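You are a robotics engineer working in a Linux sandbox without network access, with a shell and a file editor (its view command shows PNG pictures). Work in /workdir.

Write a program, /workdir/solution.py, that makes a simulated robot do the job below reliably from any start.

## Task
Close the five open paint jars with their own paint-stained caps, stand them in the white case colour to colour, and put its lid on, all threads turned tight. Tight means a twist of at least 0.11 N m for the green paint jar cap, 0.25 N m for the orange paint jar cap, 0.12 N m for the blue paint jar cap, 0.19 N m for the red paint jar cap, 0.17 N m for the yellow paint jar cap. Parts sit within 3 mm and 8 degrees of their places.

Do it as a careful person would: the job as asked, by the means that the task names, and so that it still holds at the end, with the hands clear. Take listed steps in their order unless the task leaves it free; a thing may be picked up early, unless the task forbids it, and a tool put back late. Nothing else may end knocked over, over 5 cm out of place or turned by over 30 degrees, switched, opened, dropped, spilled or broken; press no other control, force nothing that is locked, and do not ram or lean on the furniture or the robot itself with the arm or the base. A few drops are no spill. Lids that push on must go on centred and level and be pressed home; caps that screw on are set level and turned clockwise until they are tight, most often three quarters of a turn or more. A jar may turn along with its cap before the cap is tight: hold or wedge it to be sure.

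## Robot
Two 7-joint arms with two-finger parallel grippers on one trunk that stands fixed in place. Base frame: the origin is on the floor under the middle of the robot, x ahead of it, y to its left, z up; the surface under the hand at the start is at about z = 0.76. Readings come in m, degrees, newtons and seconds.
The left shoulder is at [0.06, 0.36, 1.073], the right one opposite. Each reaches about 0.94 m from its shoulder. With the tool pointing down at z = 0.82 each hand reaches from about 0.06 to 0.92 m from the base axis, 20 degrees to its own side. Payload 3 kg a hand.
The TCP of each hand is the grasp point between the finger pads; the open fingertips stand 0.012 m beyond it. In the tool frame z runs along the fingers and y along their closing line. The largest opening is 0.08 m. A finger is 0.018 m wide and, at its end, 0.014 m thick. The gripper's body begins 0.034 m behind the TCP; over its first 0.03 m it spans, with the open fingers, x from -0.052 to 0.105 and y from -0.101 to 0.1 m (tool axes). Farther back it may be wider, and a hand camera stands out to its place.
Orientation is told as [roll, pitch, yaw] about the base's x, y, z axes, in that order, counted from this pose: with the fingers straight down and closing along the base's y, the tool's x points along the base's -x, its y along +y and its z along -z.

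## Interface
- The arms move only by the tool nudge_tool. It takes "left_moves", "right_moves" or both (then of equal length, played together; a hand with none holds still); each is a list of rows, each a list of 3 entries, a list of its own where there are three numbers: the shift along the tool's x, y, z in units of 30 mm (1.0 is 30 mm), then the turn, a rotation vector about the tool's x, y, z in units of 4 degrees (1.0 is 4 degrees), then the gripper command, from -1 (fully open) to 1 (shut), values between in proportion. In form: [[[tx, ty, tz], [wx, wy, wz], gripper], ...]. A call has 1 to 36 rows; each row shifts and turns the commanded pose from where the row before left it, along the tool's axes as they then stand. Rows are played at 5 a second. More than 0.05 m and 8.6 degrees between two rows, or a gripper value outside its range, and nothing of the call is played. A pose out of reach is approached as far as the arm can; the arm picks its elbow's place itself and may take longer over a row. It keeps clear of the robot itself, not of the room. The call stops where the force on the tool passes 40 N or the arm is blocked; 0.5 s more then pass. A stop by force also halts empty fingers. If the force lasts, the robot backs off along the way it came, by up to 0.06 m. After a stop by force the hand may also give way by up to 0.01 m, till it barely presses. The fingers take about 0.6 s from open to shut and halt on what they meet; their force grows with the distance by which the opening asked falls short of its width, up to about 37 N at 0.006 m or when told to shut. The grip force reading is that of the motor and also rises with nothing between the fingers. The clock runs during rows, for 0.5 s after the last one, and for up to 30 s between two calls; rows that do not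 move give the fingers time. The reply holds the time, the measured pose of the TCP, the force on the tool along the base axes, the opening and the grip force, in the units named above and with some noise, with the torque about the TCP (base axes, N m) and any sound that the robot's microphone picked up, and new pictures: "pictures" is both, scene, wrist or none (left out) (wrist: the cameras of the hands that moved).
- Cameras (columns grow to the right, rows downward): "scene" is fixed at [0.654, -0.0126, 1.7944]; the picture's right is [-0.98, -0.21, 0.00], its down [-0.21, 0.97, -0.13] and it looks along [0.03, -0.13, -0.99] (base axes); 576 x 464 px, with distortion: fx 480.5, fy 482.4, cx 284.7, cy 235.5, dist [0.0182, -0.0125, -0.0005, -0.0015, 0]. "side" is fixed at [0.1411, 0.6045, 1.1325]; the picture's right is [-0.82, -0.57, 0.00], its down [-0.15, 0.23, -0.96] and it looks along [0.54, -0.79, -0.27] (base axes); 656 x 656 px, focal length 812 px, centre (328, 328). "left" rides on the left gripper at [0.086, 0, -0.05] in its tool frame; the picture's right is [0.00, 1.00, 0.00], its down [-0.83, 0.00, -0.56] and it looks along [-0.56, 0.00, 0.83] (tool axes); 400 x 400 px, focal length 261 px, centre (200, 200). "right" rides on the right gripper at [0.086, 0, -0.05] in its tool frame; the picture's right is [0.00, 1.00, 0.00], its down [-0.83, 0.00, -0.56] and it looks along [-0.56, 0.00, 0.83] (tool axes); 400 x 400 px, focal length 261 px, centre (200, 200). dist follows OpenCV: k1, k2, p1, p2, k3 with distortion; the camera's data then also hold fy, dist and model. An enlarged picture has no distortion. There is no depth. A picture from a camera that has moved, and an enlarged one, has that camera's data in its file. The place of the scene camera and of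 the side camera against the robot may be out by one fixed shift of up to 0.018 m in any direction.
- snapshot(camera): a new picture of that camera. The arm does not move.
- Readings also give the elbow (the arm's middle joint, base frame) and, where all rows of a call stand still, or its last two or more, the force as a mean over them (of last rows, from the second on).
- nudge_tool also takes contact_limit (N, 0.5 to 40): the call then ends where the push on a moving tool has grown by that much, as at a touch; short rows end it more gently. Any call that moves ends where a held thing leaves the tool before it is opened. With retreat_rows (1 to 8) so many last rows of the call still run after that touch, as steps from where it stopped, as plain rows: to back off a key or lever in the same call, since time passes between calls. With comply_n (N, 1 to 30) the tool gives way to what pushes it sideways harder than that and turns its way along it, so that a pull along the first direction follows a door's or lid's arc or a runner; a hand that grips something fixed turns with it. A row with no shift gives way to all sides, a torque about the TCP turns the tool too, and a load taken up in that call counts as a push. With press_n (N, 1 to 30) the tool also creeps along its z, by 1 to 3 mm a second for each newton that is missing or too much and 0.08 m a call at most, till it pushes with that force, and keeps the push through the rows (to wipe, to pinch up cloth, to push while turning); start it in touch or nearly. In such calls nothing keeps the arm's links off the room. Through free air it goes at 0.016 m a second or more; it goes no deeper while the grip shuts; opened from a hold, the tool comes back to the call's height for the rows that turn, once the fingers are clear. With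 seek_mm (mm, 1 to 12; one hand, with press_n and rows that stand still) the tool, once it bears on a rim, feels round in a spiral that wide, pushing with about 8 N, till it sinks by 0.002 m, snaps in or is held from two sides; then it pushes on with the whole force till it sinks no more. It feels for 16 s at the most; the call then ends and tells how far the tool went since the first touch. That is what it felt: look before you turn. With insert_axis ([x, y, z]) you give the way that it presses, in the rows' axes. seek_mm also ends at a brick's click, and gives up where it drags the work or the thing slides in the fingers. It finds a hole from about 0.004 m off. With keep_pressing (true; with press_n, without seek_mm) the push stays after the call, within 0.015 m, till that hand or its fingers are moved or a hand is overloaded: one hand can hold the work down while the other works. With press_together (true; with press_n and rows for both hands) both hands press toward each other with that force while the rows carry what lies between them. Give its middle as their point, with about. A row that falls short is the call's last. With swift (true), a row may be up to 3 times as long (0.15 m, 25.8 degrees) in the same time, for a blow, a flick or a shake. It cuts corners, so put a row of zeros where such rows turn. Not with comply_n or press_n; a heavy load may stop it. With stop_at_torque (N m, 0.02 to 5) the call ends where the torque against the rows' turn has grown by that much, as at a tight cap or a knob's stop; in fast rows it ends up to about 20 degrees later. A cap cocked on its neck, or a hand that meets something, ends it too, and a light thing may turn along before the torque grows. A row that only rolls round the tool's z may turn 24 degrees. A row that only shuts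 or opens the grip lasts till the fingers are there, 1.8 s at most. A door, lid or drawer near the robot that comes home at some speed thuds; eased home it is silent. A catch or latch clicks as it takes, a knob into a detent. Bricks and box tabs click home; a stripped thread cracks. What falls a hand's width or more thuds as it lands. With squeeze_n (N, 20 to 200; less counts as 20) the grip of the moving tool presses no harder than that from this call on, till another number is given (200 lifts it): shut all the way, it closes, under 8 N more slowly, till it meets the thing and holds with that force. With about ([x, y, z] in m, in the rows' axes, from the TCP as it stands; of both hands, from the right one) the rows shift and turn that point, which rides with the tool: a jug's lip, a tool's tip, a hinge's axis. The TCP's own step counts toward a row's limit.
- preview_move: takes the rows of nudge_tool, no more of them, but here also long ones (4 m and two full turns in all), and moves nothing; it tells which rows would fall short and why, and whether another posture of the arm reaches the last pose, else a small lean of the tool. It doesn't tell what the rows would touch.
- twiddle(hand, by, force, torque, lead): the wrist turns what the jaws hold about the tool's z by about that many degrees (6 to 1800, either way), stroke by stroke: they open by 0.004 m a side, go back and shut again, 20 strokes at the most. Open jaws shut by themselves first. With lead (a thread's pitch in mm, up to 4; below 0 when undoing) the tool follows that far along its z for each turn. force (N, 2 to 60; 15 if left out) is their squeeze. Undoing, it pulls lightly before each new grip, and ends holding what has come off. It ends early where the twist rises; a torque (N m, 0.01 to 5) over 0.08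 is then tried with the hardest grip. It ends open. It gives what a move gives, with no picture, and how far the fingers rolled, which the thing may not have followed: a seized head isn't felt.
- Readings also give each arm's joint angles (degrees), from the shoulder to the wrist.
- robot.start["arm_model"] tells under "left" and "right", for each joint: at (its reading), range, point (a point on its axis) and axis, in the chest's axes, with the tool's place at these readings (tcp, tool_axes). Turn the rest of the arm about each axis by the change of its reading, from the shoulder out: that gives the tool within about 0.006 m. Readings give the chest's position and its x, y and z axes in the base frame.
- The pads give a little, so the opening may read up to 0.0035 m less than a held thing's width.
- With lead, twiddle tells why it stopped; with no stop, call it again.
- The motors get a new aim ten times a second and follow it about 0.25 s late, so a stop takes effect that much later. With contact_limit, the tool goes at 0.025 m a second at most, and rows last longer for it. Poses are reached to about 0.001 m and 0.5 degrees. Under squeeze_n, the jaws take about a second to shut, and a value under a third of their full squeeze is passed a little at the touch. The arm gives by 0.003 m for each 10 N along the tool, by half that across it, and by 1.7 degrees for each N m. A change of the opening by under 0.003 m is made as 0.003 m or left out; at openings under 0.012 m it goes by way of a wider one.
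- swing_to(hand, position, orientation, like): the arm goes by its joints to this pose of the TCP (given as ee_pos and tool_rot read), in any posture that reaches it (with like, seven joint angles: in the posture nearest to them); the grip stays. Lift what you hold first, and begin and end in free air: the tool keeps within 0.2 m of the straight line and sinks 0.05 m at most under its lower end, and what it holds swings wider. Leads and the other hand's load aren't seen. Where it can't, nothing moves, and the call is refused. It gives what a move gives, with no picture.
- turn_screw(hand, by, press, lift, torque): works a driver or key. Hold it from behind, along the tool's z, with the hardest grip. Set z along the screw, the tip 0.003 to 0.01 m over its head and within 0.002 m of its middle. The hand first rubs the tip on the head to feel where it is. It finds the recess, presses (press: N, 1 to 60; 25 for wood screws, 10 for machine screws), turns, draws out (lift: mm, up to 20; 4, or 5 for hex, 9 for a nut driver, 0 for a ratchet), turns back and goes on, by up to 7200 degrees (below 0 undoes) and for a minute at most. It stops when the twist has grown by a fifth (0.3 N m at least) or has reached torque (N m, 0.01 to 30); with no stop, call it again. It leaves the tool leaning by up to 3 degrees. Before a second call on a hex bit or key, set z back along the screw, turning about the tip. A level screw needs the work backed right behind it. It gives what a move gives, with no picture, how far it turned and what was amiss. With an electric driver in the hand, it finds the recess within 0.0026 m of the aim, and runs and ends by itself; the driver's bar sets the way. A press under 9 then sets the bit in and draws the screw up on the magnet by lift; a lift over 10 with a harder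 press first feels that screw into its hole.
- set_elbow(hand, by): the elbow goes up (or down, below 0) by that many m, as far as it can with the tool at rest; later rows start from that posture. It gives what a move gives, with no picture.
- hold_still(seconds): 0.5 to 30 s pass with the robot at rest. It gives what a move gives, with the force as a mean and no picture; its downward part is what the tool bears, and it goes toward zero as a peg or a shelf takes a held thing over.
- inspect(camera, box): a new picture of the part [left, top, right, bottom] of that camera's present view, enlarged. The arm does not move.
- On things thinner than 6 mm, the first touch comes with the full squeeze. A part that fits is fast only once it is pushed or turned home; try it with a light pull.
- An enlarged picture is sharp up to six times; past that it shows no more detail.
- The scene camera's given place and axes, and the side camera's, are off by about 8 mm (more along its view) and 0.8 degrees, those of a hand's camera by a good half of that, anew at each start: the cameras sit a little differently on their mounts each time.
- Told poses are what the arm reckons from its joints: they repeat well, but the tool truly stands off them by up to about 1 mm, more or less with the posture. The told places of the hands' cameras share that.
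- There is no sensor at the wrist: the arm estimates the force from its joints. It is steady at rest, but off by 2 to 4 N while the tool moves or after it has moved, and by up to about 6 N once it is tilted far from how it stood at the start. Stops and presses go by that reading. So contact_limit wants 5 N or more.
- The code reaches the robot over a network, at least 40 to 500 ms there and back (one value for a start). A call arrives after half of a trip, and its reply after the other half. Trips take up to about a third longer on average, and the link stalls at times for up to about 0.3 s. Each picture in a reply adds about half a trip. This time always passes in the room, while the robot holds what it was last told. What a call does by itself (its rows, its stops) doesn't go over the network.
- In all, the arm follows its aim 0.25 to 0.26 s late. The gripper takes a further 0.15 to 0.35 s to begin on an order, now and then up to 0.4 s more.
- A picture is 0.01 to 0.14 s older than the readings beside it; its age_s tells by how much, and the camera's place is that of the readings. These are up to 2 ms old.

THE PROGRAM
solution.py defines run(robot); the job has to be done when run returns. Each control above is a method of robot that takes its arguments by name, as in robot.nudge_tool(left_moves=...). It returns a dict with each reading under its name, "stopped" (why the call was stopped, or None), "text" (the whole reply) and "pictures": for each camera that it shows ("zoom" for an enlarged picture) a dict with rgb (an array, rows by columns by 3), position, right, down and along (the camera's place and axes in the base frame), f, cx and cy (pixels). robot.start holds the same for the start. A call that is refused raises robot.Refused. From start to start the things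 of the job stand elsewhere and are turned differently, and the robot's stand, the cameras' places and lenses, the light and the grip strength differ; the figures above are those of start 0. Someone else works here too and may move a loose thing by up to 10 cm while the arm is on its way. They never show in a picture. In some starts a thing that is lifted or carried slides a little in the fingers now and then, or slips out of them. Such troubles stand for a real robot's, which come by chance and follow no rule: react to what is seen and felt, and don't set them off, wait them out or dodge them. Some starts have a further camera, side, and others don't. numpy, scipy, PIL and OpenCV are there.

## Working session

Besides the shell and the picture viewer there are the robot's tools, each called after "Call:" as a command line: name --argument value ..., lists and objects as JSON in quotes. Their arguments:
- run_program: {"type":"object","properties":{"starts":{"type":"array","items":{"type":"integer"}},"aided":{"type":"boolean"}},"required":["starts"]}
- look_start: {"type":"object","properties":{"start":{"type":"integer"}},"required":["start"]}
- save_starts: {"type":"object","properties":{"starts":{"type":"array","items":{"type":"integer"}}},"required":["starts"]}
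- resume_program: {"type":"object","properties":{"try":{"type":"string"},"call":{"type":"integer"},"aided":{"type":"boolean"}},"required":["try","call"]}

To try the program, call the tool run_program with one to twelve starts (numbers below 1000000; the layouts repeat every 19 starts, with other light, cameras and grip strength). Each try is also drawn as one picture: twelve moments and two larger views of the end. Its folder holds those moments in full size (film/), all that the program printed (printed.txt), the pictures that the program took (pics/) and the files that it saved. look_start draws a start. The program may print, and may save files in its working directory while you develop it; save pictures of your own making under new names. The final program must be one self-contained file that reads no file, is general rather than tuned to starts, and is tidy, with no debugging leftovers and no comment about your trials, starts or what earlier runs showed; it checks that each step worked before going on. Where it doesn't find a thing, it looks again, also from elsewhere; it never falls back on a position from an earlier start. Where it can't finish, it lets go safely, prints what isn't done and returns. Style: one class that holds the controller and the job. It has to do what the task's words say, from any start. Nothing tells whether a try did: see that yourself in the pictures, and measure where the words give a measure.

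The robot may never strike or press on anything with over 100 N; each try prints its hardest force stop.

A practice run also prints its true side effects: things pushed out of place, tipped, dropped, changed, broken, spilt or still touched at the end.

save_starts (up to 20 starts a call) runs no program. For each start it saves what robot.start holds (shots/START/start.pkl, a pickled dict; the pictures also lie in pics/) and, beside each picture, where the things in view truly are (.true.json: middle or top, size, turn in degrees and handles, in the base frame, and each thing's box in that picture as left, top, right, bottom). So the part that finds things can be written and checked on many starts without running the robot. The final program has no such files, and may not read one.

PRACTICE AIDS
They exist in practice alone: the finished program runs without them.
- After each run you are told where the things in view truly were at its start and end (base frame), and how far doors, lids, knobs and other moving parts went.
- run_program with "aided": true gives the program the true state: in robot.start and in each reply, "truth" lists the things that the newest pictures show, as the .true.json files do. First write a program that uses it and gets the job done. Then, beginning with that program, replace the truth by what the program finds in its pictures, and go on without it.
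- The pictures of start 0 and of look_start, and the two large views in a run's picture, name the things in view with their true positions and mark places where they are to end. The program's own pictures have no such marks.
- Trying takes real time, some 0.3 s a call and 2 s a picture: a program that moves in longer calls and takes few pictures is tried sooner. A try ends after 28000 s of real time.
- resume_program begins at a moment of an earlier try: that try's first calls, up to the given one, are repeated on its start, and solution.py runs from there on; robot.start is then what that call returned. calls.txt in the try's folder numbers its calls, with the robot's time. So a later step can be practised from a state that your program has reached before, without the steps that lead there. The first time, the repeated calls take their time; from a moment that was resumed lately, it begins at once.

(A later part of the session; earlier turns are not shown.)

```bash
cd /workdir && cat dev/top.py
```

```text
"""Close five paint jars with their own caps, stand them in their case and put its lid on.

Everything is found with the hand cameras, by laying outline models on the edges in their pictures.
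The right hand takes a cap, the left hand turns it over, and the right hand screws it on. The left
hand then holds the jar while the right one tightens the cap. Each step is checked by sight or touch;
after a mishap the hands put down what they hold, the parts are found anew and the step is repeated.
"""
import colorsys
import itertools
from types import SimpleNamespace

import cv2
import numpy as np
from scipy import fft, ndimage
from scipy.optimize import linear_sum_assignment
from scipy.spatial.transform import Rotation

TWIST = dict(red=0.19, orange=0.25, yellow=0.17, green=0.11, blue=0.12)  # N m that count as tight
HUE = dict(red=0, orange=9, yellow=38, green=106, blue=238)
CAP_RADIUS = dict(red=0.015, orange=0.015, yellow=0.015, green=0.015, blue=0.0165)
SIZES = ("red", "blue")  # one colour for each size of cap
CAP_HEIGHT = 0.012
CLOSED_HEIGHT = 0.0417
THREAD_PITCH = 0.0027
WELLS = 0.038 * np.arange(-2, 3)  # along the case
WELL_FLOOR = 0.004
LID_SEAT = 0.006
TABLE = 0.76

SIDE = dict(left=1, right=-1)
OTHER = dict(left="right", right="left")
UP = np.array([0.0, 0.0, 1.0])
TOOL_DOWN = np.diag([-1.0, 1.0, -1.0])
LENS = np.array([0.086, 0.0, -0.05])
LENS_AXES = Rotation.from_euler("xyz", [-34.2, 0, 90], degrees=True).as_matrix()
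WRIST_GIVE = 1.7  # degrees for each N m
GENTLE, HARD = 20, 200  # squeeze, N
CRUISE = TABLE + 0.15


# ---------------------------------------------------------------- geometry

def turn(axes, degrees):
    return Rotation.from_euler(axes, degrees, degrees=True).as_matrix()


def down(yaw=0.0, tilt=0.0):
    """Orientation of a hand that points down; a positive tilt raises its camera."""
    return turn("yz", [tilt, yaw]) @ TOOL_DOWN


def wrap(angle, period=360):
    return (angle + period / 2) % period - period / 2


def at(place, z):
    return np.array([place[0], place[1], z])


def distance(a, b):
    return np.hypot(a[0] - b[0], a[1] - b[1])


def heading(R):
    return np.degrees(np.arctan2(R[1, 0], R[0, 0]))


def same_way(R, like):
    """The axes of a box, or these turned by half a turn, whichever are nearer to the given ones."""
    return R if R[:, 0] @ like[:, 0] > 0 else R @ turn("z", 180)


def turn_between(A, B):
    return Rotation.from_matrix(A.T @ B).as_rotvec(degrees=True)


def told_angles(R):
    """Roll, pitch and yaw of a tool's axes, the way the robot counts them."""
    R = R @ TOOL_DOWN
    yaw = heading(R) if np.hypot(R[0, 0], R[1, 0]) > 1e-6 else 0.0
    R = turn("z", -yaw) @ R
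    return np.r_[np.degrees([np.arctan2(-R[1, 2], R[1, 1]), np.arctan2(-R[2, 0], R[0, 0])]), yaw].tolist()


def box_points(x, y, z, step):
    axes = [np.linspace(low, high, max(2, int((high - low) / step) + 1)) for low, high in (x, y, z)]
    points = np.array(list(itertools.product(*axes)))
    return points[(np.isclose(points, points.min(0)) | np.isclose(points, points.max(0))).any(1)]


def body_points():
    """Surface points of the gripper's body, wrist and camera, in tool axes."""
    bar = box_points((-0.02, 0.02), (-0.102, 0.102), (-0.09, -0.034), 0.01)
    bar[:, 0] *= 1 + 6.4 * (-0.034 - bar[:, 2])
    return np.vstack([bar, box_points((-0.054, -0.03), (-0.02, 0.02), (-0.086, -0.048), 0.012),
                      box_points((0.07, 0.104), (-0.015, 0.015), (-0.085, -0.05), 0.012)])


def finger_points(width):
    finger = box_points((-0.009, 0.009), (0, 0.014), (-0.034, 0.012), 0.0045)
    finger[:, 1] = width / 2 + finger[:, 1] * (1 + 33 * np.maximum(-0.008 - finger[:, 2], 0))
    return np.vstack([finger, finger * [1, -1, 1]])


def gap(points, thing):
    """How far each point is from a thing that stands on the table; below zero inside it."""
    shape = model(thing)
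    local = (points - thing.p) @ thing.R
    beside = np.linalg.norm(np.maximum(np.abs(local[..., :2]) - shape.core, 0), axis=-1) - shape.radius
    return np.maximum(beside, local[..., 2] - shape.height)


def in_line(eye, point, z):
    """Where the line of sight through a point passes the height z above the table."""
    return eye + (point - eye) * (TABLE + z - eye[2]) / (point[2] - eye[2])


def table_grid(middle, half, step):
    offsets = np.arange(-half, half, step)
    return np.stack(np.meshgrid(middle[0] + offsets, middle[1] + offsets, TABLE), -1)[:, :, 0]


# ---------------------------------------------------------------- outline models
# An outline is an array with one row of place and direction for each of its points.

def segment(a, b, count=20):
    a, b = np.array(a, float), np.array(b, float)
    return np.c_[np.linspace(a, b, count), np.tile((b - a) / np.linalg.norm(b - a), (count, 1))]


def arc(radius, z, middle=0.0, half=np.pi, count=48, x=0.0):
    t = middle + np.linspace(-half, half, max(3, int(count * half / np.pi)), endpoint=half < np.pi)
    return np.c_[x + radius * np.cos(t), radius * np.sin(t), z + 0 * t, -np.sin(t), np.cos(t), 0 * t]


def oblong(a, b, z):
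    return np.vstack([segment((-a, s * b, z), (a, s * b, z), 32) for s in (-1, 1)]
                     + [segment((s * a, -b, z), (s * a, b, z), 32) for s in (-1, 1)])


def facing(eye, radius):
    """Middle and half width (radians) of the side of an upright cylinder that faces the eye."""
    return np.arctan2(eye[1], eye[0]), np.arccos(min(1.0, radius / (np.hypot(*eye[:2]) + 1e-9)))


def wall(eye, radius, low, high):
    """The two side lines of an upright cylinder."""
    middle, half = facing(eye, radius)
    if half < 0.5:
        return np.zeros((0, 6))
    feet = [radius * np.array([np.cos(t), np.sin(t)]) for t in (middle - half, middle + half)]
    return np.vstack([segment(at(xy, low), at(xy, high), int((high - low) / 0.002)) for xy in feet])


def jar_body(eye):
    side = facing(eye, 0.015)
    return [arc(0.0149, 0.002, *side), arc(0.0145, 0.0256, *side, count=24), wall(eye, 0.015, 0.003, 0.024)]


def cap_side(eye, radius, z):
    return [arc(radius - 0.0002, z, *facing(eye, radius)), wall(eye, radius - 0.0002, z + 0.001, z + 0.011)]


def lid_mouth(eye):
    mouth = oblong(0.102, 0.0265, 0.0)
    outward = np.sign(mouth[:, :3]) * mouth[:, [4, 3, 5]]
    return [mouth[((eye - mouth[:, :3]) * outward).sum(1) > 0]]


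def model(thing):
    """The shape of a thing, with the origin under its middle.

    `parts` are level pieces of its outline that show from all sides, `sides(eye)` gives the rest.
    `paint` is the height and the range of radii where its colour shows, `plain` whether its top is
    of one even colour, and `least` the share of its outline that has to show."""
    def quarters(z, *radii):
        return [np.vstack(pieces) for pieces in zip(*[np.split(arc(r, z), 4) for r in radii])]

    r = CAP_RADIUS.get(thing.colour, 0.015)
    shape = dict(radius=r, core=(0, 0), yaws=[0], paint=None, plain=None, least=0.53, sides=lambda eye: [])
    if thing.kind == "cap, mouth up":
        shape.update(height=CAP_HEIGHT, parts=quarters(CAP_HEIGHT, r - 0.0004, r - 0.0016), paint=(0.003, 0.001, 0.005),
                     plain=False, sides=lambda eye: cap_side(eye, r - 0.0005, 0))
    elif thing.kind == "cap":
        shape.update(height=CAP_HEIGHT, parts=quarters(CAP_HEIGHT, r - 0.0011), plain=True,
                     sides=lambda eye: cap_side(eye, r, 0))
    elif thing.kind == "open jar":
        shape.update(height=0.038, radius=0.015, parts=quarters(0.038, 0.0095, 0.0114), paint=(0.038, 0.003, 0.011),
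                     plain=False, least=0.42, sides=lambda eye: jar_body(eye) + [arc(0.0121, 0.034, *facing(eye, 0.012))])
    elif thing.kind == "closed jar":
        shape.update(height=CLOSED_HEIGHT, parts=quarters(CLOSED_HEIGHT, r - 0.0011), plain=True, least=0.45,
                     sides=lambda eye: jar_body(eye) + cap_side(eye, r, CLOSED_HEIGHT - CAP_HEIGHT))
    elif thing.kind == "well":
        shape.update(height=0.018, parts=quarters(0.018, 0.0159, 0.0182), paint=(0.018, 0.0166, 0.0175), least=0.45)
    else:
        shape.update(radius=0.005, core=(0.097, 0.0215), yaws=np.arange(0, 180, 3), least=0.35)
        if thing.kind == "lid":
            shape.update(height=0.044, parts=np.split(oblong(0.102, 0.0265, 0.0437), 4), sides=lid_mouth)
        else:
            tops = {x: arc(CAP_RADIUS[colour] - 0.0008, WELL_FLOOR + CLOSED_HEIGHT, x=x) for x, colour in thing.filled.items()}
            shape.update(height=0.046 if tops else 0.018, parts=[tops.get(x, arc(0.018, 0.018, x=x)) for x in WELLS])
    shape = SimpleNamespace(**shape)
    shape.outline = lambda eye: np.vstack(shape.parts + shape.sides(eye))
    return shape


def make_thing(kind, colour=None, p=None, R=np.eye(3), **more):
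    return SimpleNamespace(kind=kind, colour=colour, p=p, R=R, **more)


def altered(thing, **changes):
    return SimpleNamespace(**{**vars(thing), **changes})


# ---------------------------------------------------------------- pictures

def project(view, points):
    d = (points - view.origin) @ view.axes
    return view.centre + view.f * d[..., :2] / np.maximum(d[..., 2:], 1e-3)


def pixel_size(view):
    return (view.origin[2] - TABLE) / view.f


def sample(image, uv):
    """Values of an image at pixel places of shape (rows, columns, 2); zero outside."""
    return cv2.remap(image, uv.astype(np.float32), None, cv2.INTER_LINEAR)


def finger_pieces(width):
    """Corners of the convex pieces of both fingers, in tool axes."""
    pieces = (((-0.001, 0.015, 0.0115), (-0.001, 0.015, -0.008)), ((0.003, 0.016, -0.006), (0.012, 0.028, -0.034)))
    return [np.array([[x, side * (width / 2 + y), z] for *ys, z in piece for y in ys for x in (-0.011, 0.0095)])
            for side in (-1, 1) for piece in pieces]


def make_view(shot, camera):
    """A hand camera's picture with its true pose, and a mask of what the fingers leave free."""
    picture, p, width = shot
    told = Rotation.from_matrix(np.c_[picture["right"], picture["down"], picture["along"]]).as_matrix()
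    R = told @ LENS_AXES.T
    view = SimpleNamespace(rgb=picture["rgb"], f=picture["f"], centre=np.array([picture["cx"], picture["cy"]]) - 0.5,
                           origin=p + R @ camera.place, axes=R @ camera.axes, white=camera.white, cache={})
    valid = np.ones(view.rgb.shape[:2], np.uint8)
    for corners in finger_pieces(width):
        cv2.fillConvexPoly(valid, cv2.convexHull(project(view, p + corners @ R.T).round().astype(np.int32)), 0)
    view.valid = cv2.erode(valid, np.ones((5, 5), np.uint8), borderValue=0).astype(np.float32)
    return view


def thin_edges(rgb, blur):
    """Colour edges one pixel wide, as vectors of twice their angle that are at most 1 long."""
    r, g, b = np.moveaxis(np.log(cv2.GaussianBlur(rgb.astype(np.float32), (0, 0), blur) + 25), -1, 0)
    image = np.dstack([(r + g + b) / 3, 1.3 * (r - g), 1.3 * (b - (r + g) / 2)])
    gx, gy = (cv2.Sobel(image, -1, i, 1 - i, scale=blur / 8) for i in (1, 0))
    field = np.dstack([(gx * gx - gy * gy).sum(2), 2 * (gx * gy).sum(2)])
    power = np.linalg.norm(field, axis=2) + 1e-12
    angle = np.arctan2(field[..., 1], field[..., 0]) / 2
    across = np.dstack([np.cos(angle), np.sin(angle)])
    grid = np.dstack(np.meshgrid(np.arange(rgb.shape[1]), np.arange(rgb.shape[0])))
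    ridge = (power >= sample(power, grid + across)) & (power > sample(power, grid - across))
    noise = np.clip(25 * np.percentile(power, 25), 0.006 ** 2, 0.02 ** 2)
    return field * (ridge / (power + noise))[..., None].astype(np.float32)


def widen(field, sigma):
    field = cv2.GaussianBlur(field, (0, 0), sigma) * np.float32(2.5 * sigma)
    return field / np.maximum(1, np.linalg.norm(field, axis=2, keepdims=True))


def edges(view, sigma):
    sigma = round(max(sigma, 0.9), 1)
    if "thin" not in view.cache:
        view.cache["thin"] = thin_edges(view.rgb, 1.4 if pixel_size(view) < 0.0003 else 0.9) * view.valid[..., None]
    if sigma not in view.cache:
        view.cache[sigma] = widen(view.cache["thin"], sigma)
    return view.cache[sigma]


def fit(views, outline, p, R, spread, grain=0.0004, frame=np.eye(3)):
    """Lay an outline on the pictures' edges, by a random search that narrows in stages.

    outline(eye) is the outline in the model's axes, as seen from that place in those axes. `spread`
    is how far the pose may be out: three shifts (m) and three turns (degrees) in `frame`.
    Returns the place, the axes and the share of the outline that lies on edges."""
    def scorer():
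        terms, shown = [], 0
        for view in views:
            shape = outline((view.origin - p) @ R)
            arm = shape[:, :3] @ R.T
            uv = project(view, p + arm)
            along = project(view, p + arm + 1e-4 * shape[:, 3:] @ R.T) - uv
            angle = 2 * np.arctan2(along[:, 1], along[:, 0])
            steps = [axis + 0 * arm for axis in frame.T] + [np.cross(axis, arm) for axis in frame.T]
            slope = np.array([project(view, p + arm + 1e-4 * step) - uv for step in steps]) / 1e-4
            field = edges(view, blur * view.f / np.linalg.norm(p - view.origin))
            terms.append((field, uv, slope.reshape(6, -1), -np.c_[np.cos(angle), np.sin(angle)]))
            shown += sample(view.valid, uv[None]).sum()
        count = max(shown, 0.6 * sum(len(term[1]) for term in terms))
        return lambda moves: sum(np.einsum("knc,nc->k", sample(field, uv + (moves @ slope).reshape(len(moves), -1, 2)), want)
                                 for field, uv, slope, want in terms) / count

    spread = np.r_[spread[:3], np.radians(spread[3:])]
    rng = np.random.default_rng(0)
    total, width, blur = np.zeros(6), spread.copy(), max(grain, spread[:3].max() / 6)
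    for stage in range(8):
        support, best = scorer(), np.zeros(6)
        for _ in range(3):
            moves = best + np.r_[np.zeros((1, 6)), rng.normal(size=(500 if stage else 2500, 6))] * width
            value = support(moves) - 0.01 * (((total + moves) / (spread + 1e-9)) ** 2).sum(1)
            elite = moves[np.argsort(value)[-12:]]
            best = elite[-1]
            width = 0.5 * width + 0.5 * np.minimum(width, np.sqrt(((elite - best) ** 2).mean(0)))
        total += best
        p, R = p + frame @ best[:3], Rotation.from_rotvec(frame @ best[3:]).as_matrix() @ R
        blur = max(grain, blur * 0.65)
        width = np.maximum(2 * width, spread * 0.3 * 0.6 ** stage)
    return p, R, float(scorer()(np.zeros((1, 6)))[0])


def calibrate(pictures):
    """A hand camera's true pose, from the dark pads of the open fingers, and its white, from the table."""
    rgb = np.max([cv2.GaussianBlur(picture["rgb"], (0, 0), 0.5) for picture in pictures], 0)
    view = SimpleNamespace(rgb=rgb, f=pictures[0]["f"], centre=np.array([pictures[0]["cx"], pictures[0]["cy"]]) - 0.5,
                           origin=LENS, axes=LENS_AXES, valid=np.ones(rgb.shape[:2], np.float32), cache={"thin": thin_edges(rgb, 1.0)})
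    grey = rgb.mean(2).astype(np.float32)
    dark = cv2.GaussianBlur(np.clip(0.6 - grey / np.median(grey), 0, 0.2), (0, 0), 12)
    pads = np.array([[0.0057, side * 0.0425, -0.0011] for side in (-1, 1)])
    shifts = np.array(list(itertools.product(*[np.arange(-0.018, 0.018, 0.00075)] * 3)))
    darkness = sample(dark, project(view, pads + shifts[:, None]).reshape(-1, 96, 2)).reshape(-1, 2).sum(1)
    outline = np.vstack([segment((0.0084, side * 0.0405, 0.01), (0.0084, side * 0.0485, 0.01)) for side in (-1, 1)]
                        + [segment((0.0084, side * 0.0495, -0.003), (0.0084, side * 0.0495, 0.009)) for side in (-1, 1)])
    p, R, support = fit([view], lambda eye: outline, shifts[darkness.argmax()], np.eye(3),
                        [0.0015, 0.0015, 0.0015, 0, 0, 0.5], 0.0003, LENS_AXES)
    pixels = np.concatenate([picture["rgb"].reshape(-1, 3) for picture in pictures]).astype(float)
    pixels = pixels[(pixels.max(1) < 250) & (pixels.min(1) > 70)]
    white = np.median(pixels / pixels.mean(1, keepdims=True), 0)
    return SimpleNamespace(place=(LENS - p) @ R, axes=R.T @ LENS_AXES, white=white, support=support)


def candidates(view, shape, count):
    """The likeliest places and turns of a shape on the table: all its level parts must lie on edges."""
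    ray = view.axes @ np.r_[(np.array(view.rgb.shape[1::-1]) / 2 - view.centre) / view.f, 1]
    depth = (TABLE + shape.height - view.origin[2]) / ray[2]
    pixel = 1.15 * depth / view.f
    step = max(pixel, 0.0005)
    grid = table_grid(view.origin + depth * ray, min(190 * step, 280 * pixel), step)
    size = [fft.next_fast_len(len(grid) + int((shape.core[0] + 0.02) / step))] * 2
    spectra = {}
    for z in {part[0, 2] for part in shape.parts}:
        uv = project(view, grid + z * UP)
        shown = cv2.erode(sample(view.valid, uv), np.ones((5, 5)))
        field = widen(thin_edges(sample(view.rgb, uv), 0.8) * shown[..., None], 1.0)
        spectra[z] = fft.fft2(field[..., 0] + 1j * field[..., 1], size)
    maps = []
    for yaw in shape.yaws:
        R, votes = turn("z", yaw)[:2, :2], []
        for part in shape.parts:
            column, row = np.round(part[:, :2] @ R.T / step).astype(int).T
            kernel = np.zeros(size, np.complex64)
            np.add.at(kernel, (row, column), -(part[:, 3:5] @ R.T @ [1, 1j]) ** 2 / len(part))
            votes.append(fft.ifft2(spectra[part[0, 2]] * fft.fft2(kernel).conj()).real[:len(grid), :len(grid)])
        maps.append((np.mean(votes, 0) + np.min(votes, 0)) / 2)
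    score = np.max(maps, 0)
    peaks = np.argwhere((score == ndimage.maximum_filter(score, 15)) & (score > 0.18))
    peaks = sorted(map(tuple, peaks), key=lambda peak: -score[peak])[:count]
    return [(grid[peak], turn("z", shape.yaws[np.argmax([votes[peak] for votes in maps])])) for peak in peaks]


def paint_seen(view, thing):
    """Hue, saturation and brightness against the table of the paint that a thing shows."""
    z, inner, outer = model(thing).paint
    points = thing.p + np.vstack([arc(r, z, count=24)[:, :3] for r in np.linspace(inner, outer, 4)])
    rgb = np.median(sample(view.rgb, project(view, points)[None])[0], 0) / view.white
    hue, saturation, value = colorsys.rgb_to_hsv(*rgb + 1e-3)
    return 360 * hue, saturation, value / np.percentile(view.rgb, 75)


def mismatch(paint, colour):
    """Zero where the paint is of that colour, over 1 where it is clearly not."""
    hue, saturation, value = paint
    if colour == "blue":
        return (saturation * wrap(hue - HUE[colour]) / 25) ** 2 + (max(0, value - 0.45) / 0.3) ** 2
    return (wrap(hue - HUE[colour]) / 22) ** 2 + (max(0, 0.5 - saturation) / 0.25) ** 2


def could_be(seen, colour):
    """Whether a sighting has the paint of that colour or, where no paint shows, the size of its cap."""
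    return mismatch(seen.paint, colour) < 1 if seen.paint else CAP_RADIUS[seen.colour] == CAP_RADIUS[colour]


def is_plain(view, thing):
    """Whether the top of a round thing is of one even colour, as a cap's is and a mouth is not."""
    shape = model(thing)
    points = thing.p + np.vstack([arc(share * shape.radius, shape.height)[:, :3] for share in np.linspace(0.2, 0.8, 6)])
    shades = np.log(sample(view.rgb, project(view, points)[None])[0] + 25.0)
    return np.percentile(np.linalg.norm(shades - np.median(shades, 0), axis=1), 80) < 0.24


def match(view, guesses, least=None):
    """Those of the guessed things whose outline, top and paint show in a picture, the clearest first."""
    found = []
    for thing in guesses:
        shape = model(thing)
        p, R, support = fit([view], shape.outline, thing.p, thing.R, [0.002, 0.002, 0, 0, 0, 1.5 * any(shape.core)],
                            max(0.0004, 1.3 * pixel_size(view)))
        seen = altered(thing, p=p, R=R, support=support, eye=view.origin)
        seen.paint = shape.paint and paint_seen(view, seen)
        if (support >= (least or shape.least) and shape.plain in (None, is_plain(view, seen))
                and (not seen.paint or min(mismatch(seen.paint, colour) for colour in HUE) < 1)):
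            found.append(seen)
    return sorted(found, key=lambda seen: model(seen).least - seen.support)


def sightings(view, thing, count, least=None):
    """The things in a picture that are shaped like this one."""
    return match(view, [altered(thing, p=p, R=R) for p, R in candidates(view, model(thing), count)], least)


def identify(view, top):
    """The jar or cap, if any, whose top shows at this point."""
    things = [make_thing("open jar")] + [make_thing(kind, size) for kind in ("cap, mouth up", "cap", "closed jar") for size in SIZES]
    return match(view, [altered(thing, p=at(in_line(view.origin, top, model(thing).height), TABLE)) for thing in things])[:1]


def sort_by_colour(found):
    """One thing for each colour, as far as there is one, out of sightings that may repeat each other."""
    distinct = []
    for seen in sorted(found, key=lambda seen: -seen.support):
        if all(distance(seen.p, other.p) > 0.022 for other in distinct):
            distinct.append(seen)
    if not distinct:
        return {}
    misfit = np.array([[mismatch(seen.paint, colour) for colour in HUE] for seen in distinct])
    cost = np.where(misfit < 1, misfit - 4 * np.array([[seen.support] for seen in distinct]), 10)
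    return {list(HUE)[j]: altered(distinct[i], colour=list(HUE)[j])
            for i, j in zip(*linear_sum_assignment(cost)) if misfit[i, j] < 1}


def solid_mask(view):
    """Pixels that are much darker or more colourful than the table."""
    rgb = cv2.GaussianBlur(view.rgb, (0, 0), 0.7) / view.white
    low, high = rgb.min(2), rgb.max(2)
    mask = ((low < 0.42 * np.percentile(low, 70)) | (low + 5 < 0.6 * (high + 5))).astype(np.uint8)
    return cv2.morphologyEx(mask, cv2.MORPH_CLOSE, np.ones((7, 7), np.uint8)).astype(np.float32)


def obstacle_field(views, middle, known):
    """A function that tells how far points are from what looks solid in all views, known things aside."""
    step = 0.003
    grid = table_grid(middle, 0.17, step)
    levels = np.arange(0.009, 0.13, step)
    solid, looks = True, 0
    for view in views:
        uv = project(view, np.concatenate([grid + z * UP for z in levels]))
        shown = sample(view.valid, uv) > 0.99
        solid, looks = solid & (~shown | (sample(solid_mask(view), uv) > 0.5)), looks + shown
    solid = (solid & (looks >= 2)).reshape(len(levels), *grid.shape[:2])
    columns = np.cumprod(ndimage.grey_closing(solid, (4, 1, 1)), 0).sum(0)
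    heights = ndimage.grey_closing(np.r_[0, levels][columns], 5)
    for thing in known:
        heights[gap(grid, thing) < 0.007] = 0
    heights = ndimage.grey_opening(heights, 2)
    free = (step * np.arange(60) > heights[..., None] + 1e-4) | (heights[..., None] == 0)
    free[0, 0, 0] = False
    room = ndimage.distance_transform_edt(free) - ndimage.distance_transform_edt(~free)
    return lambda points: step * (ndimage.map_coordinates(
        room, ((points - grid[0, 0]) / step)[:, [1, 0, 2]].T, order=1, mode="nearest") - 1)


def bare_table(views, grid):
    """How far each place of a grid is from anything but bare table."""
    busy, shown = np.zeros(grid.shape[:2], bool), np.zeros(grid.shape[:2], bool)
    for view in views:
        uv = project(view, grid)
        valid = cv2.erode(view.valid, np.ones((9, 9)))
        marks = np.linalg.norm(edges(view, 1.5), axis=2) > 0.85
        busy |= sample(marks * valid, uv) > 0.5
        shown |= sample(valid, uv) > 0.5
    return ndimage.distance_transform_edt(shown & ~busy) * distance(grid[0, 0], grid[0, 1])
```

```bash
cd /workdir && sed -n 1,400p dev/job.py
```

```text
# ---------------------------------------------------------------- the robot and its job

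class PaintJob:
    """Drives both arms through the job. A step that goes wrong raises RuntimeError."""

    def __init__(self, robot):
        self.robot = robot
        self.now = robot.start
        self.grip = {hand: -1.0 for hand in SIDE}
        self.camera = {hand: SimpleNamespace(place=LENS, axes=LENS_AXES, white=np.ones(3), support=0) for hand in SIDE}
        self.put_back = {}  # for each hand, the pose in which its load may be set down
        self.hang = 0.0  # how far the foot of the last load is below the tool
        self.overviews = []
        self.jars, self.caps, self.wells = {}, {}, {}
        self.case = self.lid = None
        self.handled = []  # the things that a mishap in the present step may have shifted
        self.grips_tried = []
        self.tight = set()
        self.lid_on = False
        self.chest = np.array(robot.start["chest position"])
        self.arms = robot.start["arm_model"]

    # ------------------------------------------------------------ kinematics

    def forward(self, hand, joints):
        """The tool's place and axes, and each joint's point and axis, at these joint angles."""
        arm = self.arms[hand]
        axes = np.array(arm["axis"]) / np.linalg.norm(arm["axis"], axis=1, keepdims=True)
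        turns = Rotation.from_rotvec(axes * np.radians(np.subtract(joints, arm["at"]))[:, None]).as_matrix()
        R, shift, points, directions = np.eye(3), self.chest, [], []
        for point, axis, joint_turn in zip(np.array(arm["point"]), axes, turns):
            points.append(R @ point + shift)
            directions.append(R @ axis)
            shift, R = shift + R @ (point - joint_turn @ point), R @ joint_turn
        return R @ arm["tcp"] + shift, R @ np.transpose(arm["tool_axes"]), np.array(points), np.array(directions)

    def solve(self, hand, p, R, joints):
        """Joint angles near the given ones that reach the pose, or None."""
        low, high = np.transpose(self.arms[hand]["range"])
        for _ in range(60):
            place, axes, points, directions = self.forward(hand, joints)
            error = np.r_[p - place, 0.3 * Rotation.from_matrix(R @ axes.T).as_rotvec()]
            if np.linalg.norm(error) < 3e-4:
                return np.array(joints, float)
            jacobian = np.r_[np.cross(directions, place - points).T, 0.3 * directions.T]
            change = np.degrees(jacobian.T @ np.linalg.solve(jacobian @ jacobian.T + 1e-4 * np.eye(6), error))
            joints = np.clip(joints + change * min(1, 15 / np.abs(change).max()), low + 5, high - 5)
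        return None

    def shoulder(self, hand):
        return self.chest + [0.06, 0.36 * SIDE[hand], 0]

    def bearing(self, hand, p):
        offset = p - self.shoulder(hand)
        return np.degrees(np.arctan2(offset[1], offset[0]))

    def posture(self, hand, p, yaw, tilt=0):
        """Joint angles, elbow up, for a hand that points down; None if it is out of reach."""
        R = down(yaw, tilt)
        wrist = p - 0.207 * R[:, 2] - self.shoulder(hand)
        outward = wrist - R[:, 2] * (wrist @ R[:, 2])
        roll = SIDE[hand] * (yaw - self.bearing(hand, p))
        if np.linalg.norm(wrist - 0.088 * outward / np.linalg.norm(outward)) > 0.712 or not -200 < roll < 110:
            return None
        return self.solve(hand, p, R, np.array([-SIDE[hand] * self.bearing(hand, p), 25, 0, 115, 0, 40, roll]))

    def pose(self, hand):
        return np.array(self.now[hand + "_ee_pos"]), turn("xyz", self.now[hand + "_tool_rot"]) @ TOOL_DOWN

    def angles(self, hand):
        """Yaw, counted with the wrist's whole turns, and tilt of a hand that points down."""
        R = self.pose(hand)[1]
        *joints, roll = self.now[hand + "_joint angles"]
        unrolled = self.forward(hand, joints + [0])[1]
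        rough = np.degrees(np.arctan2(-unrolled[0, 1], unrolled[1, 1])) + SIDE[hand] * roll
        return rough + wrap(np.degrees(np.arctan2(-R[0, 1], R[1, 1])) - rough), np.degrees(np.arctan2(R[2, 0], -R[2, 2]))

    # ------------------------------------------------------------ motion

    def nudge(self, hand, rows, **options):
        """Play rows of shift (m) and turn (degrees) in tool axes; tells why they were stopped."""
        for first in range(0, len(rows), 36):
            moves = [[np.divide(shift, 0.03).tolist(), np.divide(rotation, 4).tolist(), self.grip[hand]]
                     for shift, rotation in rows[first:first + 36]]
            self.now = self.robot.nudge_tool(**{hand + "_moves": moves}, **options)
            if self.now["stopped"]:
                return self.now["stopped"]
        return None

    def follow(self, hand, poses, **options):
        poses = [self.pose(hand)] + poses
        return self.nudge(hand, [((b - a) @ A, turn_between(A, B)) for (a, A), (b, B) in zip(poses, poses[1:])], **options)

    def line(self, hand, p, R, step):
        start, axes = self.pose(hand)
        rotation = turn_between(axes, axes if R is None else R)
        count = int(max(np.linalg.norm(p - start) / step, np.linalg.norm(rotation) / 7)) + 1
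        return [(start + (p - start) * t, axes @ Rotation.from_rotvec(rotation * t, degrees=True).as_matrix())
                for t in np.arange(1, count + 1) / count]

    def arrive(self, hand, poses):
        """Follow poses through free air, and make sure that the hand ends at the last one."""
        p, R = poses[-1]
        for tolerance in (0.0012, 0.005):
            stopped = self.follow(hand, poses)
            if stopped:
                raise RuntimeError(f"the {hand} hand was stopped: {stopped}")
            place, axes = self.pose(hand)
            if max(np.linalg.norm(place - p), 0.0015 * np.linalg.norm(turn_between(axes, R))) < tolerance:
                return
            poses = self.line(hand, p, R, 0.03)
        raise RuntimeError(f"the {hand} hand did not reach its place")

    def move(self, hand, p, R=None):
        self.arrive(hand, self.line(hand, p, R, 0.03))

    def travel(self, hand, p, yaw, tilt=0, height=CRUISE):
        """Go up to the given height, across while turning, and down."""
        here, goal = np.r_[self.pose(hand)[0], self.angles(hand)], np.r_[p, yaw, tilt]
        if distance(here, goal) < 0.025 and np.abs(goal - here)[3:].max() < 5:
            height = 0
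        poses = []
        for corner in (np.r_[here[:2], max(here[2], height), here[3:]], np.r_[goal[:2], max(goal[2], height), goal[3:]], goal):
            count = int(np.ceil(max(np.linalg.norm((corner - here)[:3]) / 0.035, np.linalg.norm((corner - here)[3:]) / 7.3)))
            poses += [(state[:3], down(*state[3:])) for state in np.linspace(here, corner, count + 1)[1:]]
            here = corner
        self.arrive(hand, poses or [(p, down(yaw, tilt))])

    def try_swing(self, hand, p, R, joints):
        """Go to a pose by the joints, in the posture nearest to these; tells whether the arm found a way."""
        try:
            self.now = self.robot.swing_to(hand=hand, position=p.tolist(), orientation=told_angles(R), like=joints.tolist())
        except self.robot.Refused:
            return False
        if self.now["stopped"]:
            raise RuntimeError(f"the {hand} hand was stopped: {self.now['stopped']}")
        return True

    def swing(self, hand, p, R, like):
        """Change to another posture; where the arm finds no way at once, in shorter legs."""
        goal = self.solve(hand, p, R, np.array(like, float))
        goal = np.array(like, float) if goal is None else goal
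        for legs in (1, 2, 4):
            start, joints = self.pose(hand)[0], np.array(self.now[hand + "_joint angles"])
            for t in np.arange(1, legs) / legs:
                between = joints + t * (goal - joints)
                self.try_swing(hand, start + t * (p - start) + 0.03 * UP, self.forward(hand, between)[1], between)
            if self.try_swing(hand, p, R, goal):
                return
        raise RuntimeError(f"the {hand} arm finds no way to its next posture")

    def swing_upright(self, hand, p, yaw):
        self.swing(hand, p, down(yaw), self.posture(hand, p, yaw))

    def park(self, hand):
        p, yaw = np.array([0.42, 0.36 * SIDE[hand], TABLE + 0.22]), 0 if hand == "left" else 70
        if self.pose(hand)[1][2, 2] > -0.6:
            self.swing_upright(hand, p, yaw)
        elif distance(self.pose(hand)[0], p) > 0.05:
            self.travel(hand, p, yaw, height=CRUISE + 0.02)

    def feel(self, hand, p, R=None):
        """Go slowly toward a place until the tool touches something; tells how far short it stopped."""
        self.follow(hand, self.line(hand, p, R, 0.004), contact_limit=6)
        return np.linalg.norm(self.pose(hand)[0] - p)

    def lower(self, hand, p, R, tolerance=0.003):
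        """Lower a load that should come to rest with the tool at p, feeling round if it bears on a rim; tells whether it did."""
        for aside in ((0, 0), (1, 0), (-1, 0), (0, 1), (0, -1)):
            place = p + 0.0013 * R[:, :2] @ aside
            if any(aside):
                self.move(hand, at(place, self.pose(hand)[0][2] + 0.004), R)
            self.feel(hand, place - 0.007 * UP, R)
            height = self.pose(hand)[0][2] - p[2]
            if height < tolerance:
                return height > -0.005
        return False

    def width(self, hand):
        return self.now[hand + "_gripper_width"]

    def jaws(self, hand, width, **options):
        self.grip[hand] = float(np.clip(1 - width / 0.04, -1, 1))
        self.nudge(hand, [([0, 0, 0], [0, 0, 0])], **options)

    def clasp(self, hand, size, squeeze):
        """Shut the jaws on a thing of that size."""
        self.jaws(hand, 0, squeeze_n=squeeze)
        if not -0.005 < self.width(hand) - size < 0.001:
            self.jaws(hand, size + 0.012)
            raise RuntimeError(f"the {hand} hand did not get hold of its part")

    def holds(self, hand):
        return self.grip[hand] > 0.9 and self.width(hand) > 0.008

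    def release(self, hand, rise=0.06):
        """Open a little and draw straight up."""
        self.jaws(hand, self.width(hand) + 0.014)
        self.move(hand, self.pose(hand)[0] + rise * UP)

    # ------------------------------------------------------------ looking

    def shoot(self, hand, point=None, half=None):
        """A picture of a hand's camera: the whole view, or enlarged to `half` m round a point."""
        p, R = self.pose(hand)
        if point is None:
            return self.robot.snapshot(camera=hand)["pictures"][hand], p, self.width(hand)
        whole = self.robot.start["pictures"][hand]
        d = ((point - p) @ R - self.camera[hand].place) @ self.camera[hand].axes
        size = np.array(whole["rgb"].shape[1::-1])
        reach = np.clip(whole["f"] * half / d[2], size.min() / 12, size.min() / 2 - 1)
        middle = np.clip([whole["cx"], whole["cy"]] + whole["f"] * d[:2] / d[2], reach, size - reach)
        return self.robot.inspect(camera=hand, box=np.r_[middle - reach, middle + reach].tolist())["pictures"]["zoom"], p, self.width(hand)

    def look(self, hand, point=None, half=None):
        return make_view(self.shoot(hand, point, half), self.camera[hand])

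    def aim(self, hand, point, span, attitudes, slack=0.0):
        """Point the camera at a place from `span` m away, with the first yaw and tilt that can be reached.

        To reach it, the hand may stay up to `slack` m nearer to its shoulder."""
        inward = -turn("z", self.bearing(hand, point))[:, 0]
        for (yaw, tilt), short in itertools.product(attitudes, np.arange(0, slack + 0.01, 0.02)):
            p = point + short * inward - down(yaw, tilt) @ (span * LENS_AXES[:, 2] + LENS)
            if self.posture(hand, p, yaw, tilt) is not None:
                self.travel(hand, p, yaw, tilt, CRUISE + 0.02)
                return True
        return False

    def overlook(self, hand, spot, yaw):
        """Bring a hand's camera high above a spot, with the other arm out of the way."""
        self.park(OTHER[hand])
        if self.grip[hand] > -1:
            self.jaws(hand, 0.08)
        return self.aim(hand, spot, 0.37, [(yaw, 25), (yaw, 12), (yaw, 0), (0, 0)])

    @staticmethod
    def spots(hand, shift):
        """Middles of the squares that cover a hand's share of the table."""
        squares = [(0.8, 0.22), (0.52, 0.22)] if hand == "left" else [(0.52, -0.34), (0.8, -0.34), (0.8, -0.06), (0.52, -0.06)]
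        return [np.array([x + shift, y + shift, TABLE]) for x, y in squares]

    def known(self, *but):
        things = [*self.jars.values(), *self.caps.values(), self.case, self.lid]
        return [thing for thing in things if thing is not None and not any(thing is other for other in but)]

    def is_new(self, seen, sought=None):
        """Whether a sighting is none of the other things that are known, nor hidden by one."""
        height = model(seen).height
        points = np.array([seen.p] + [in_line(seen.eye, seen.p + height * UP, z) for z in np.linspace(height, 0.046, 6)])
        return all(gap(points, other).min() > 0.003 for other in self.known(sought))

    def scan(self, hand, spot, things, sought=None):
        """New jars and caps round a spot: whatever looks like one of these things is enlarged and told apart."""
        tiles = [self.look(hand, spot + [x, y, 0.015], 0.1) for x in (-0.07, 0.07) for y in (-0.07, 0.07)]
        hints = [seen for tile in tiles for thing in things for seen in sightings(tile, thing, 8, 0.4) if self.is_new(seen, sought)]
        tops, found = [], []
        for hint in sorted(hints, key=lambda hint: -hint.support):
            top = in_line(hint.eye, hint.p + model(hint).height * UP, 0.025)
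            if all(distance(top, other) > 0.012 for other in tops):
                tops.append(top)
                found += identify(self.look(hand, top, 0.04), top)
        return [seen for seen in found if self.is_new(seen, sought)]

    def take_stock(self, found):
        """Settle which of the sightings are the parts of the job; tells whether all are among them."""
        def new(kind):
            return [seen for seen in found if seen.kind == kind and self.is_new(seen)]

        self.jars, self.caps, self.case, self.lid = {}, {}, None, None
        self.case = max(new("case"), key=lambda seen: seen.support, default=None)
        self.jars = sort_by_colour(new("open jar"))
        self.caps = sort_by_colour(new("cap, mouth up"))
        self.lid = max(new("lid"), key=lambda seen: seen.support, default=None)
        return len(self.known()) == 2 * len(HUE) + 2 and min(self.case.support, self.lid.support) > 0.55

    def survey(self):
        """Gauge the cameras and find all parts; while some are missing, look again from other places."""
        pictures = {hand: [self.robot.start["pictures"][hand]] for hand in SIDE}
        things = [make_thing("open jar")] + [make_thing("cap, mouth up", size) for size in SIZES]
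        found = []
        for shift, yaw in ((0, 0), (0.06, 30), (-0.07, -30)):
            for hand in ("left", "right"):
                shots = [self.shoot(hand) for spot in self.spots(hand, shift) if self.overlook(hand, spot, yaw)]
                pictures[hand] += [shot[0] for shot in shots]
                self.camera[hand] = max(self.camera[hand], calibrate(pictures[hand]), key=lambda camera: camera.support)
                for view in (make_view(shot, self.camera[hand]) for shot in shots):
                    self.overviews.append(view)
                    found += sightings(view, make_thing("case", filled={}), 1) + sightings(view, make_thing("lid"), 3)
            for hand in ("right", "left"):
                for spot in self.spots(hand, shift)[::-1]:
                    self.take_stock(found)
                    if self.overlook(hand, spot, yaw):
                        found += self.scan(hand, spot, things)
                if self.take_stock(found) and min(camera.support for camera in self.camera.values()) > 0.6:
                    return

    def search(self, thing, kinds):
        """Find a thing anew, as one of these kinds: round its last place first, then all over the table."""
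        nearest = "left" if thing.p[1] > 0.12 else "right"
        places = [(nearest, at(thing.p, TABLE), yaw) for yaw in (0, -60 * SIDE[nearest])]
        places += sorted(((hand, spot, 0) for hand in SIDE for spot in self.spots(hand, -0.05)),
                         key=lambda place: distance(place[1], thing.p))
        for hand, spot, yaw in places:
            if not self.overlook(hand, spot, yaw):
                continue
            if thing.colour is None:
                found = [seen for seen in sightings(self.look(hand), thing, 3, 0.45) if self.is_new(seen, thing)]
            else:
                found = [seen for seen in self.scan(hand, spot, [altered(thing, kind=kind) for kind in kinds], thing)
                         if seen.kind in kinds and could_be(seen, thing.colour)]
            if found:
                seen = max(found, key=lambda seen: seen.support)
                thing.kind, thing.p, thing.R = seen.kind, seen.p, same_way(seen.R, thing.R)
                self.park(hand)
                return
        raise RuntimeError(f"the {thing.colour or 'paint'} {thing.kind} is not to be seen")

    def measure(self, hand, thing):
        """Measure a round thing from close by; it has to be near its known place."""
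        view = self.look(hand, thing.p + model(thing).height / 2 * UP, 0.042)
        found = [seen for seen in sightings(view, thing, 4) if could_be(seen, thing.colour) and distance(seen.p, thing.p) < 0.018]
        if not found:
            raise RuntimeError(f"the {thing.colour} {thing.kind} is not where it was")
        thing.p = found[0].p

    def hover(self, hand, thing, offset, yaw, tilt=0, height=CRUISE):
        """Bring the tool to an offset from a round thing, and measure the thing from there."""
        for _ in range(3):
            aimed = thing.p
            self.travel(hand, aimed + offset, yaw, tilt, height)
            self.measure(hand, thing)
            if distance(aimed, thing.p) < 0.006:
                return
        raise RuntimeError(f"the {thing.colour} {thing.kind} does not stay in its place")

    def measure_aloft(self, hand, thing, top, R, spread, frame):
        """Place of the top and axes of a cap or closed jar in the air, starting from a guess."""
        shape = model(thing)
        view = self.look(hand, top - R[:, 2] * shape.height / 2, 0.03 + shape.height / 3)
        lift = np.r_[0, 0, shape.height - CAP_HEIGHT / 2, 0, 0, 0]
        p, R, support = fit([view], lambda eye: shape.outline(eye + lift[:3]) - lift,
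                            top - R[:, 2] * CAP_HEIGHT / 2, R, spread, frame=frame)
        if support < 0.5:
            raise RuntimeError(f"the {thing.colour} {thing.kind} is not in the fingers as it should be")
        return p + R[:, 2] * CAP_HEIGHT / 2, R

    def check_load(self, hand, thing):
        """The foot of the held cap or closed jar, as an offset from the tool; it has to hang straight."""
        p, R = self.pose(hand)
        if not self.holds(hand):
            raise RuntimeError(f"the {thing.colour} {thing.kind} has left the fingers")
        height = model(thing).height
        expected = p + (height - self.hang) * UP
        top, axes = self.measure_aloft(hand, thing, expected, np.eye(3), [0.003, 0.001, 0.003, 1.5, 7, 0], R)
        if axes[2, 2] < np.cos(np.radians(4.5)) or np.linalg.norm(top - expected) > 0.005:
            raise RuntimeError(f"the {thing.colour} {thing.kind} has slid in the fingers")
        if abs(top[2] - expected[2]) < 0.002:  # the height of the grip is known better than the distance is seen
            top = in_line(p + R @ self.camera[hand].place, top, (top[2] + 2 * expected[2]) / 3 - TABLE)
        return top - height * UP - p

    def measure_box(self, hand, thing, yaw):
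        """Measure the case or its lid across and along its length; the hand ends above it with that yaw."""
        self.aim(hand, thing.p + 0.02 * UP, 0.22, [(yaw + 90, 15), (yaw - 90, 15), (yaw + 90, 0), (yaw - 90, 0)])
        across = self.look(hand)
        found = [seen for seen in sightings(across, thing, 3) if distance(seen.p, thing.p) < 0.02]
        if not found:
            raise RuntimeError(f"the {thing.kind} is not where it was")
        yaw += wrap(heading(found[0].R) - yaw, 180)
        R = same_way(found[0].R, thing.R)
        halves = [self.look(hand, found[0].p + side * 0.06 * R[:, 0] + 0.03 * UP, 0.065) for side in (-1, 1)]
        outline = model(thing).outline
        p, R, _ = fit(halves, outline, found[0].p, R, [0.002, 0.002, 0, 0, 0, 1], 0.0005)
        self.travel(hand, at(p, TABLE + 0.14), yaw)
        seen, thing.R, support = fit([self.look(hand)], outline, p, R, [0.002, 0.002, 0, 0, 0, 0.7], 0.0007, R)
        if support < 0.3:
            raise RuntimeError(f"the {thing.kind} is not where it was")
        thing.p = p + R[:, 1] * (R[:, 1] @ (seen - p))
        return yaw + wrap(heading(thing.R) - yaw, 180)

    # ------------------------------------------------------------ planning

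    def free_spot(self, wish, points, *but):
        """The place near the wished one where these points round it have the most room on the table."""
        grid = table_grid([0.45, -0.05], 0.4, 0.005)
        room = bare_table(self.overviews, grid)
        for thing in self.known(*but):
            room = np.minimum(room, gap(grid, thing))
        room = np.min([np.roll(room, (-round(y / 0.005), -round(x / 0.005)), (0, 1)) for x, y in points], 0)
        offset = np.abs(grid[..., :2] - wish)
        score = np.minimum(room, 0.06) - 0.1 * np.linalg.norm(offset, axis=2) - (offset > [0.07, 0.1]).any(2)
        return grid[np.unravel_index(score.argmax(), score.shape)]

    def station(self, *but):
        """A free place on the table between the shoulders, and the place near it where the hands meet."""
        spot = self.free_spot([0.4, -0.03], [(0, 0), (0, 0.06), (0, 0.11)], *but)
        return spot, np.array([max(spot[0], 0.39), spot[1], TABLE + 0.155])
```

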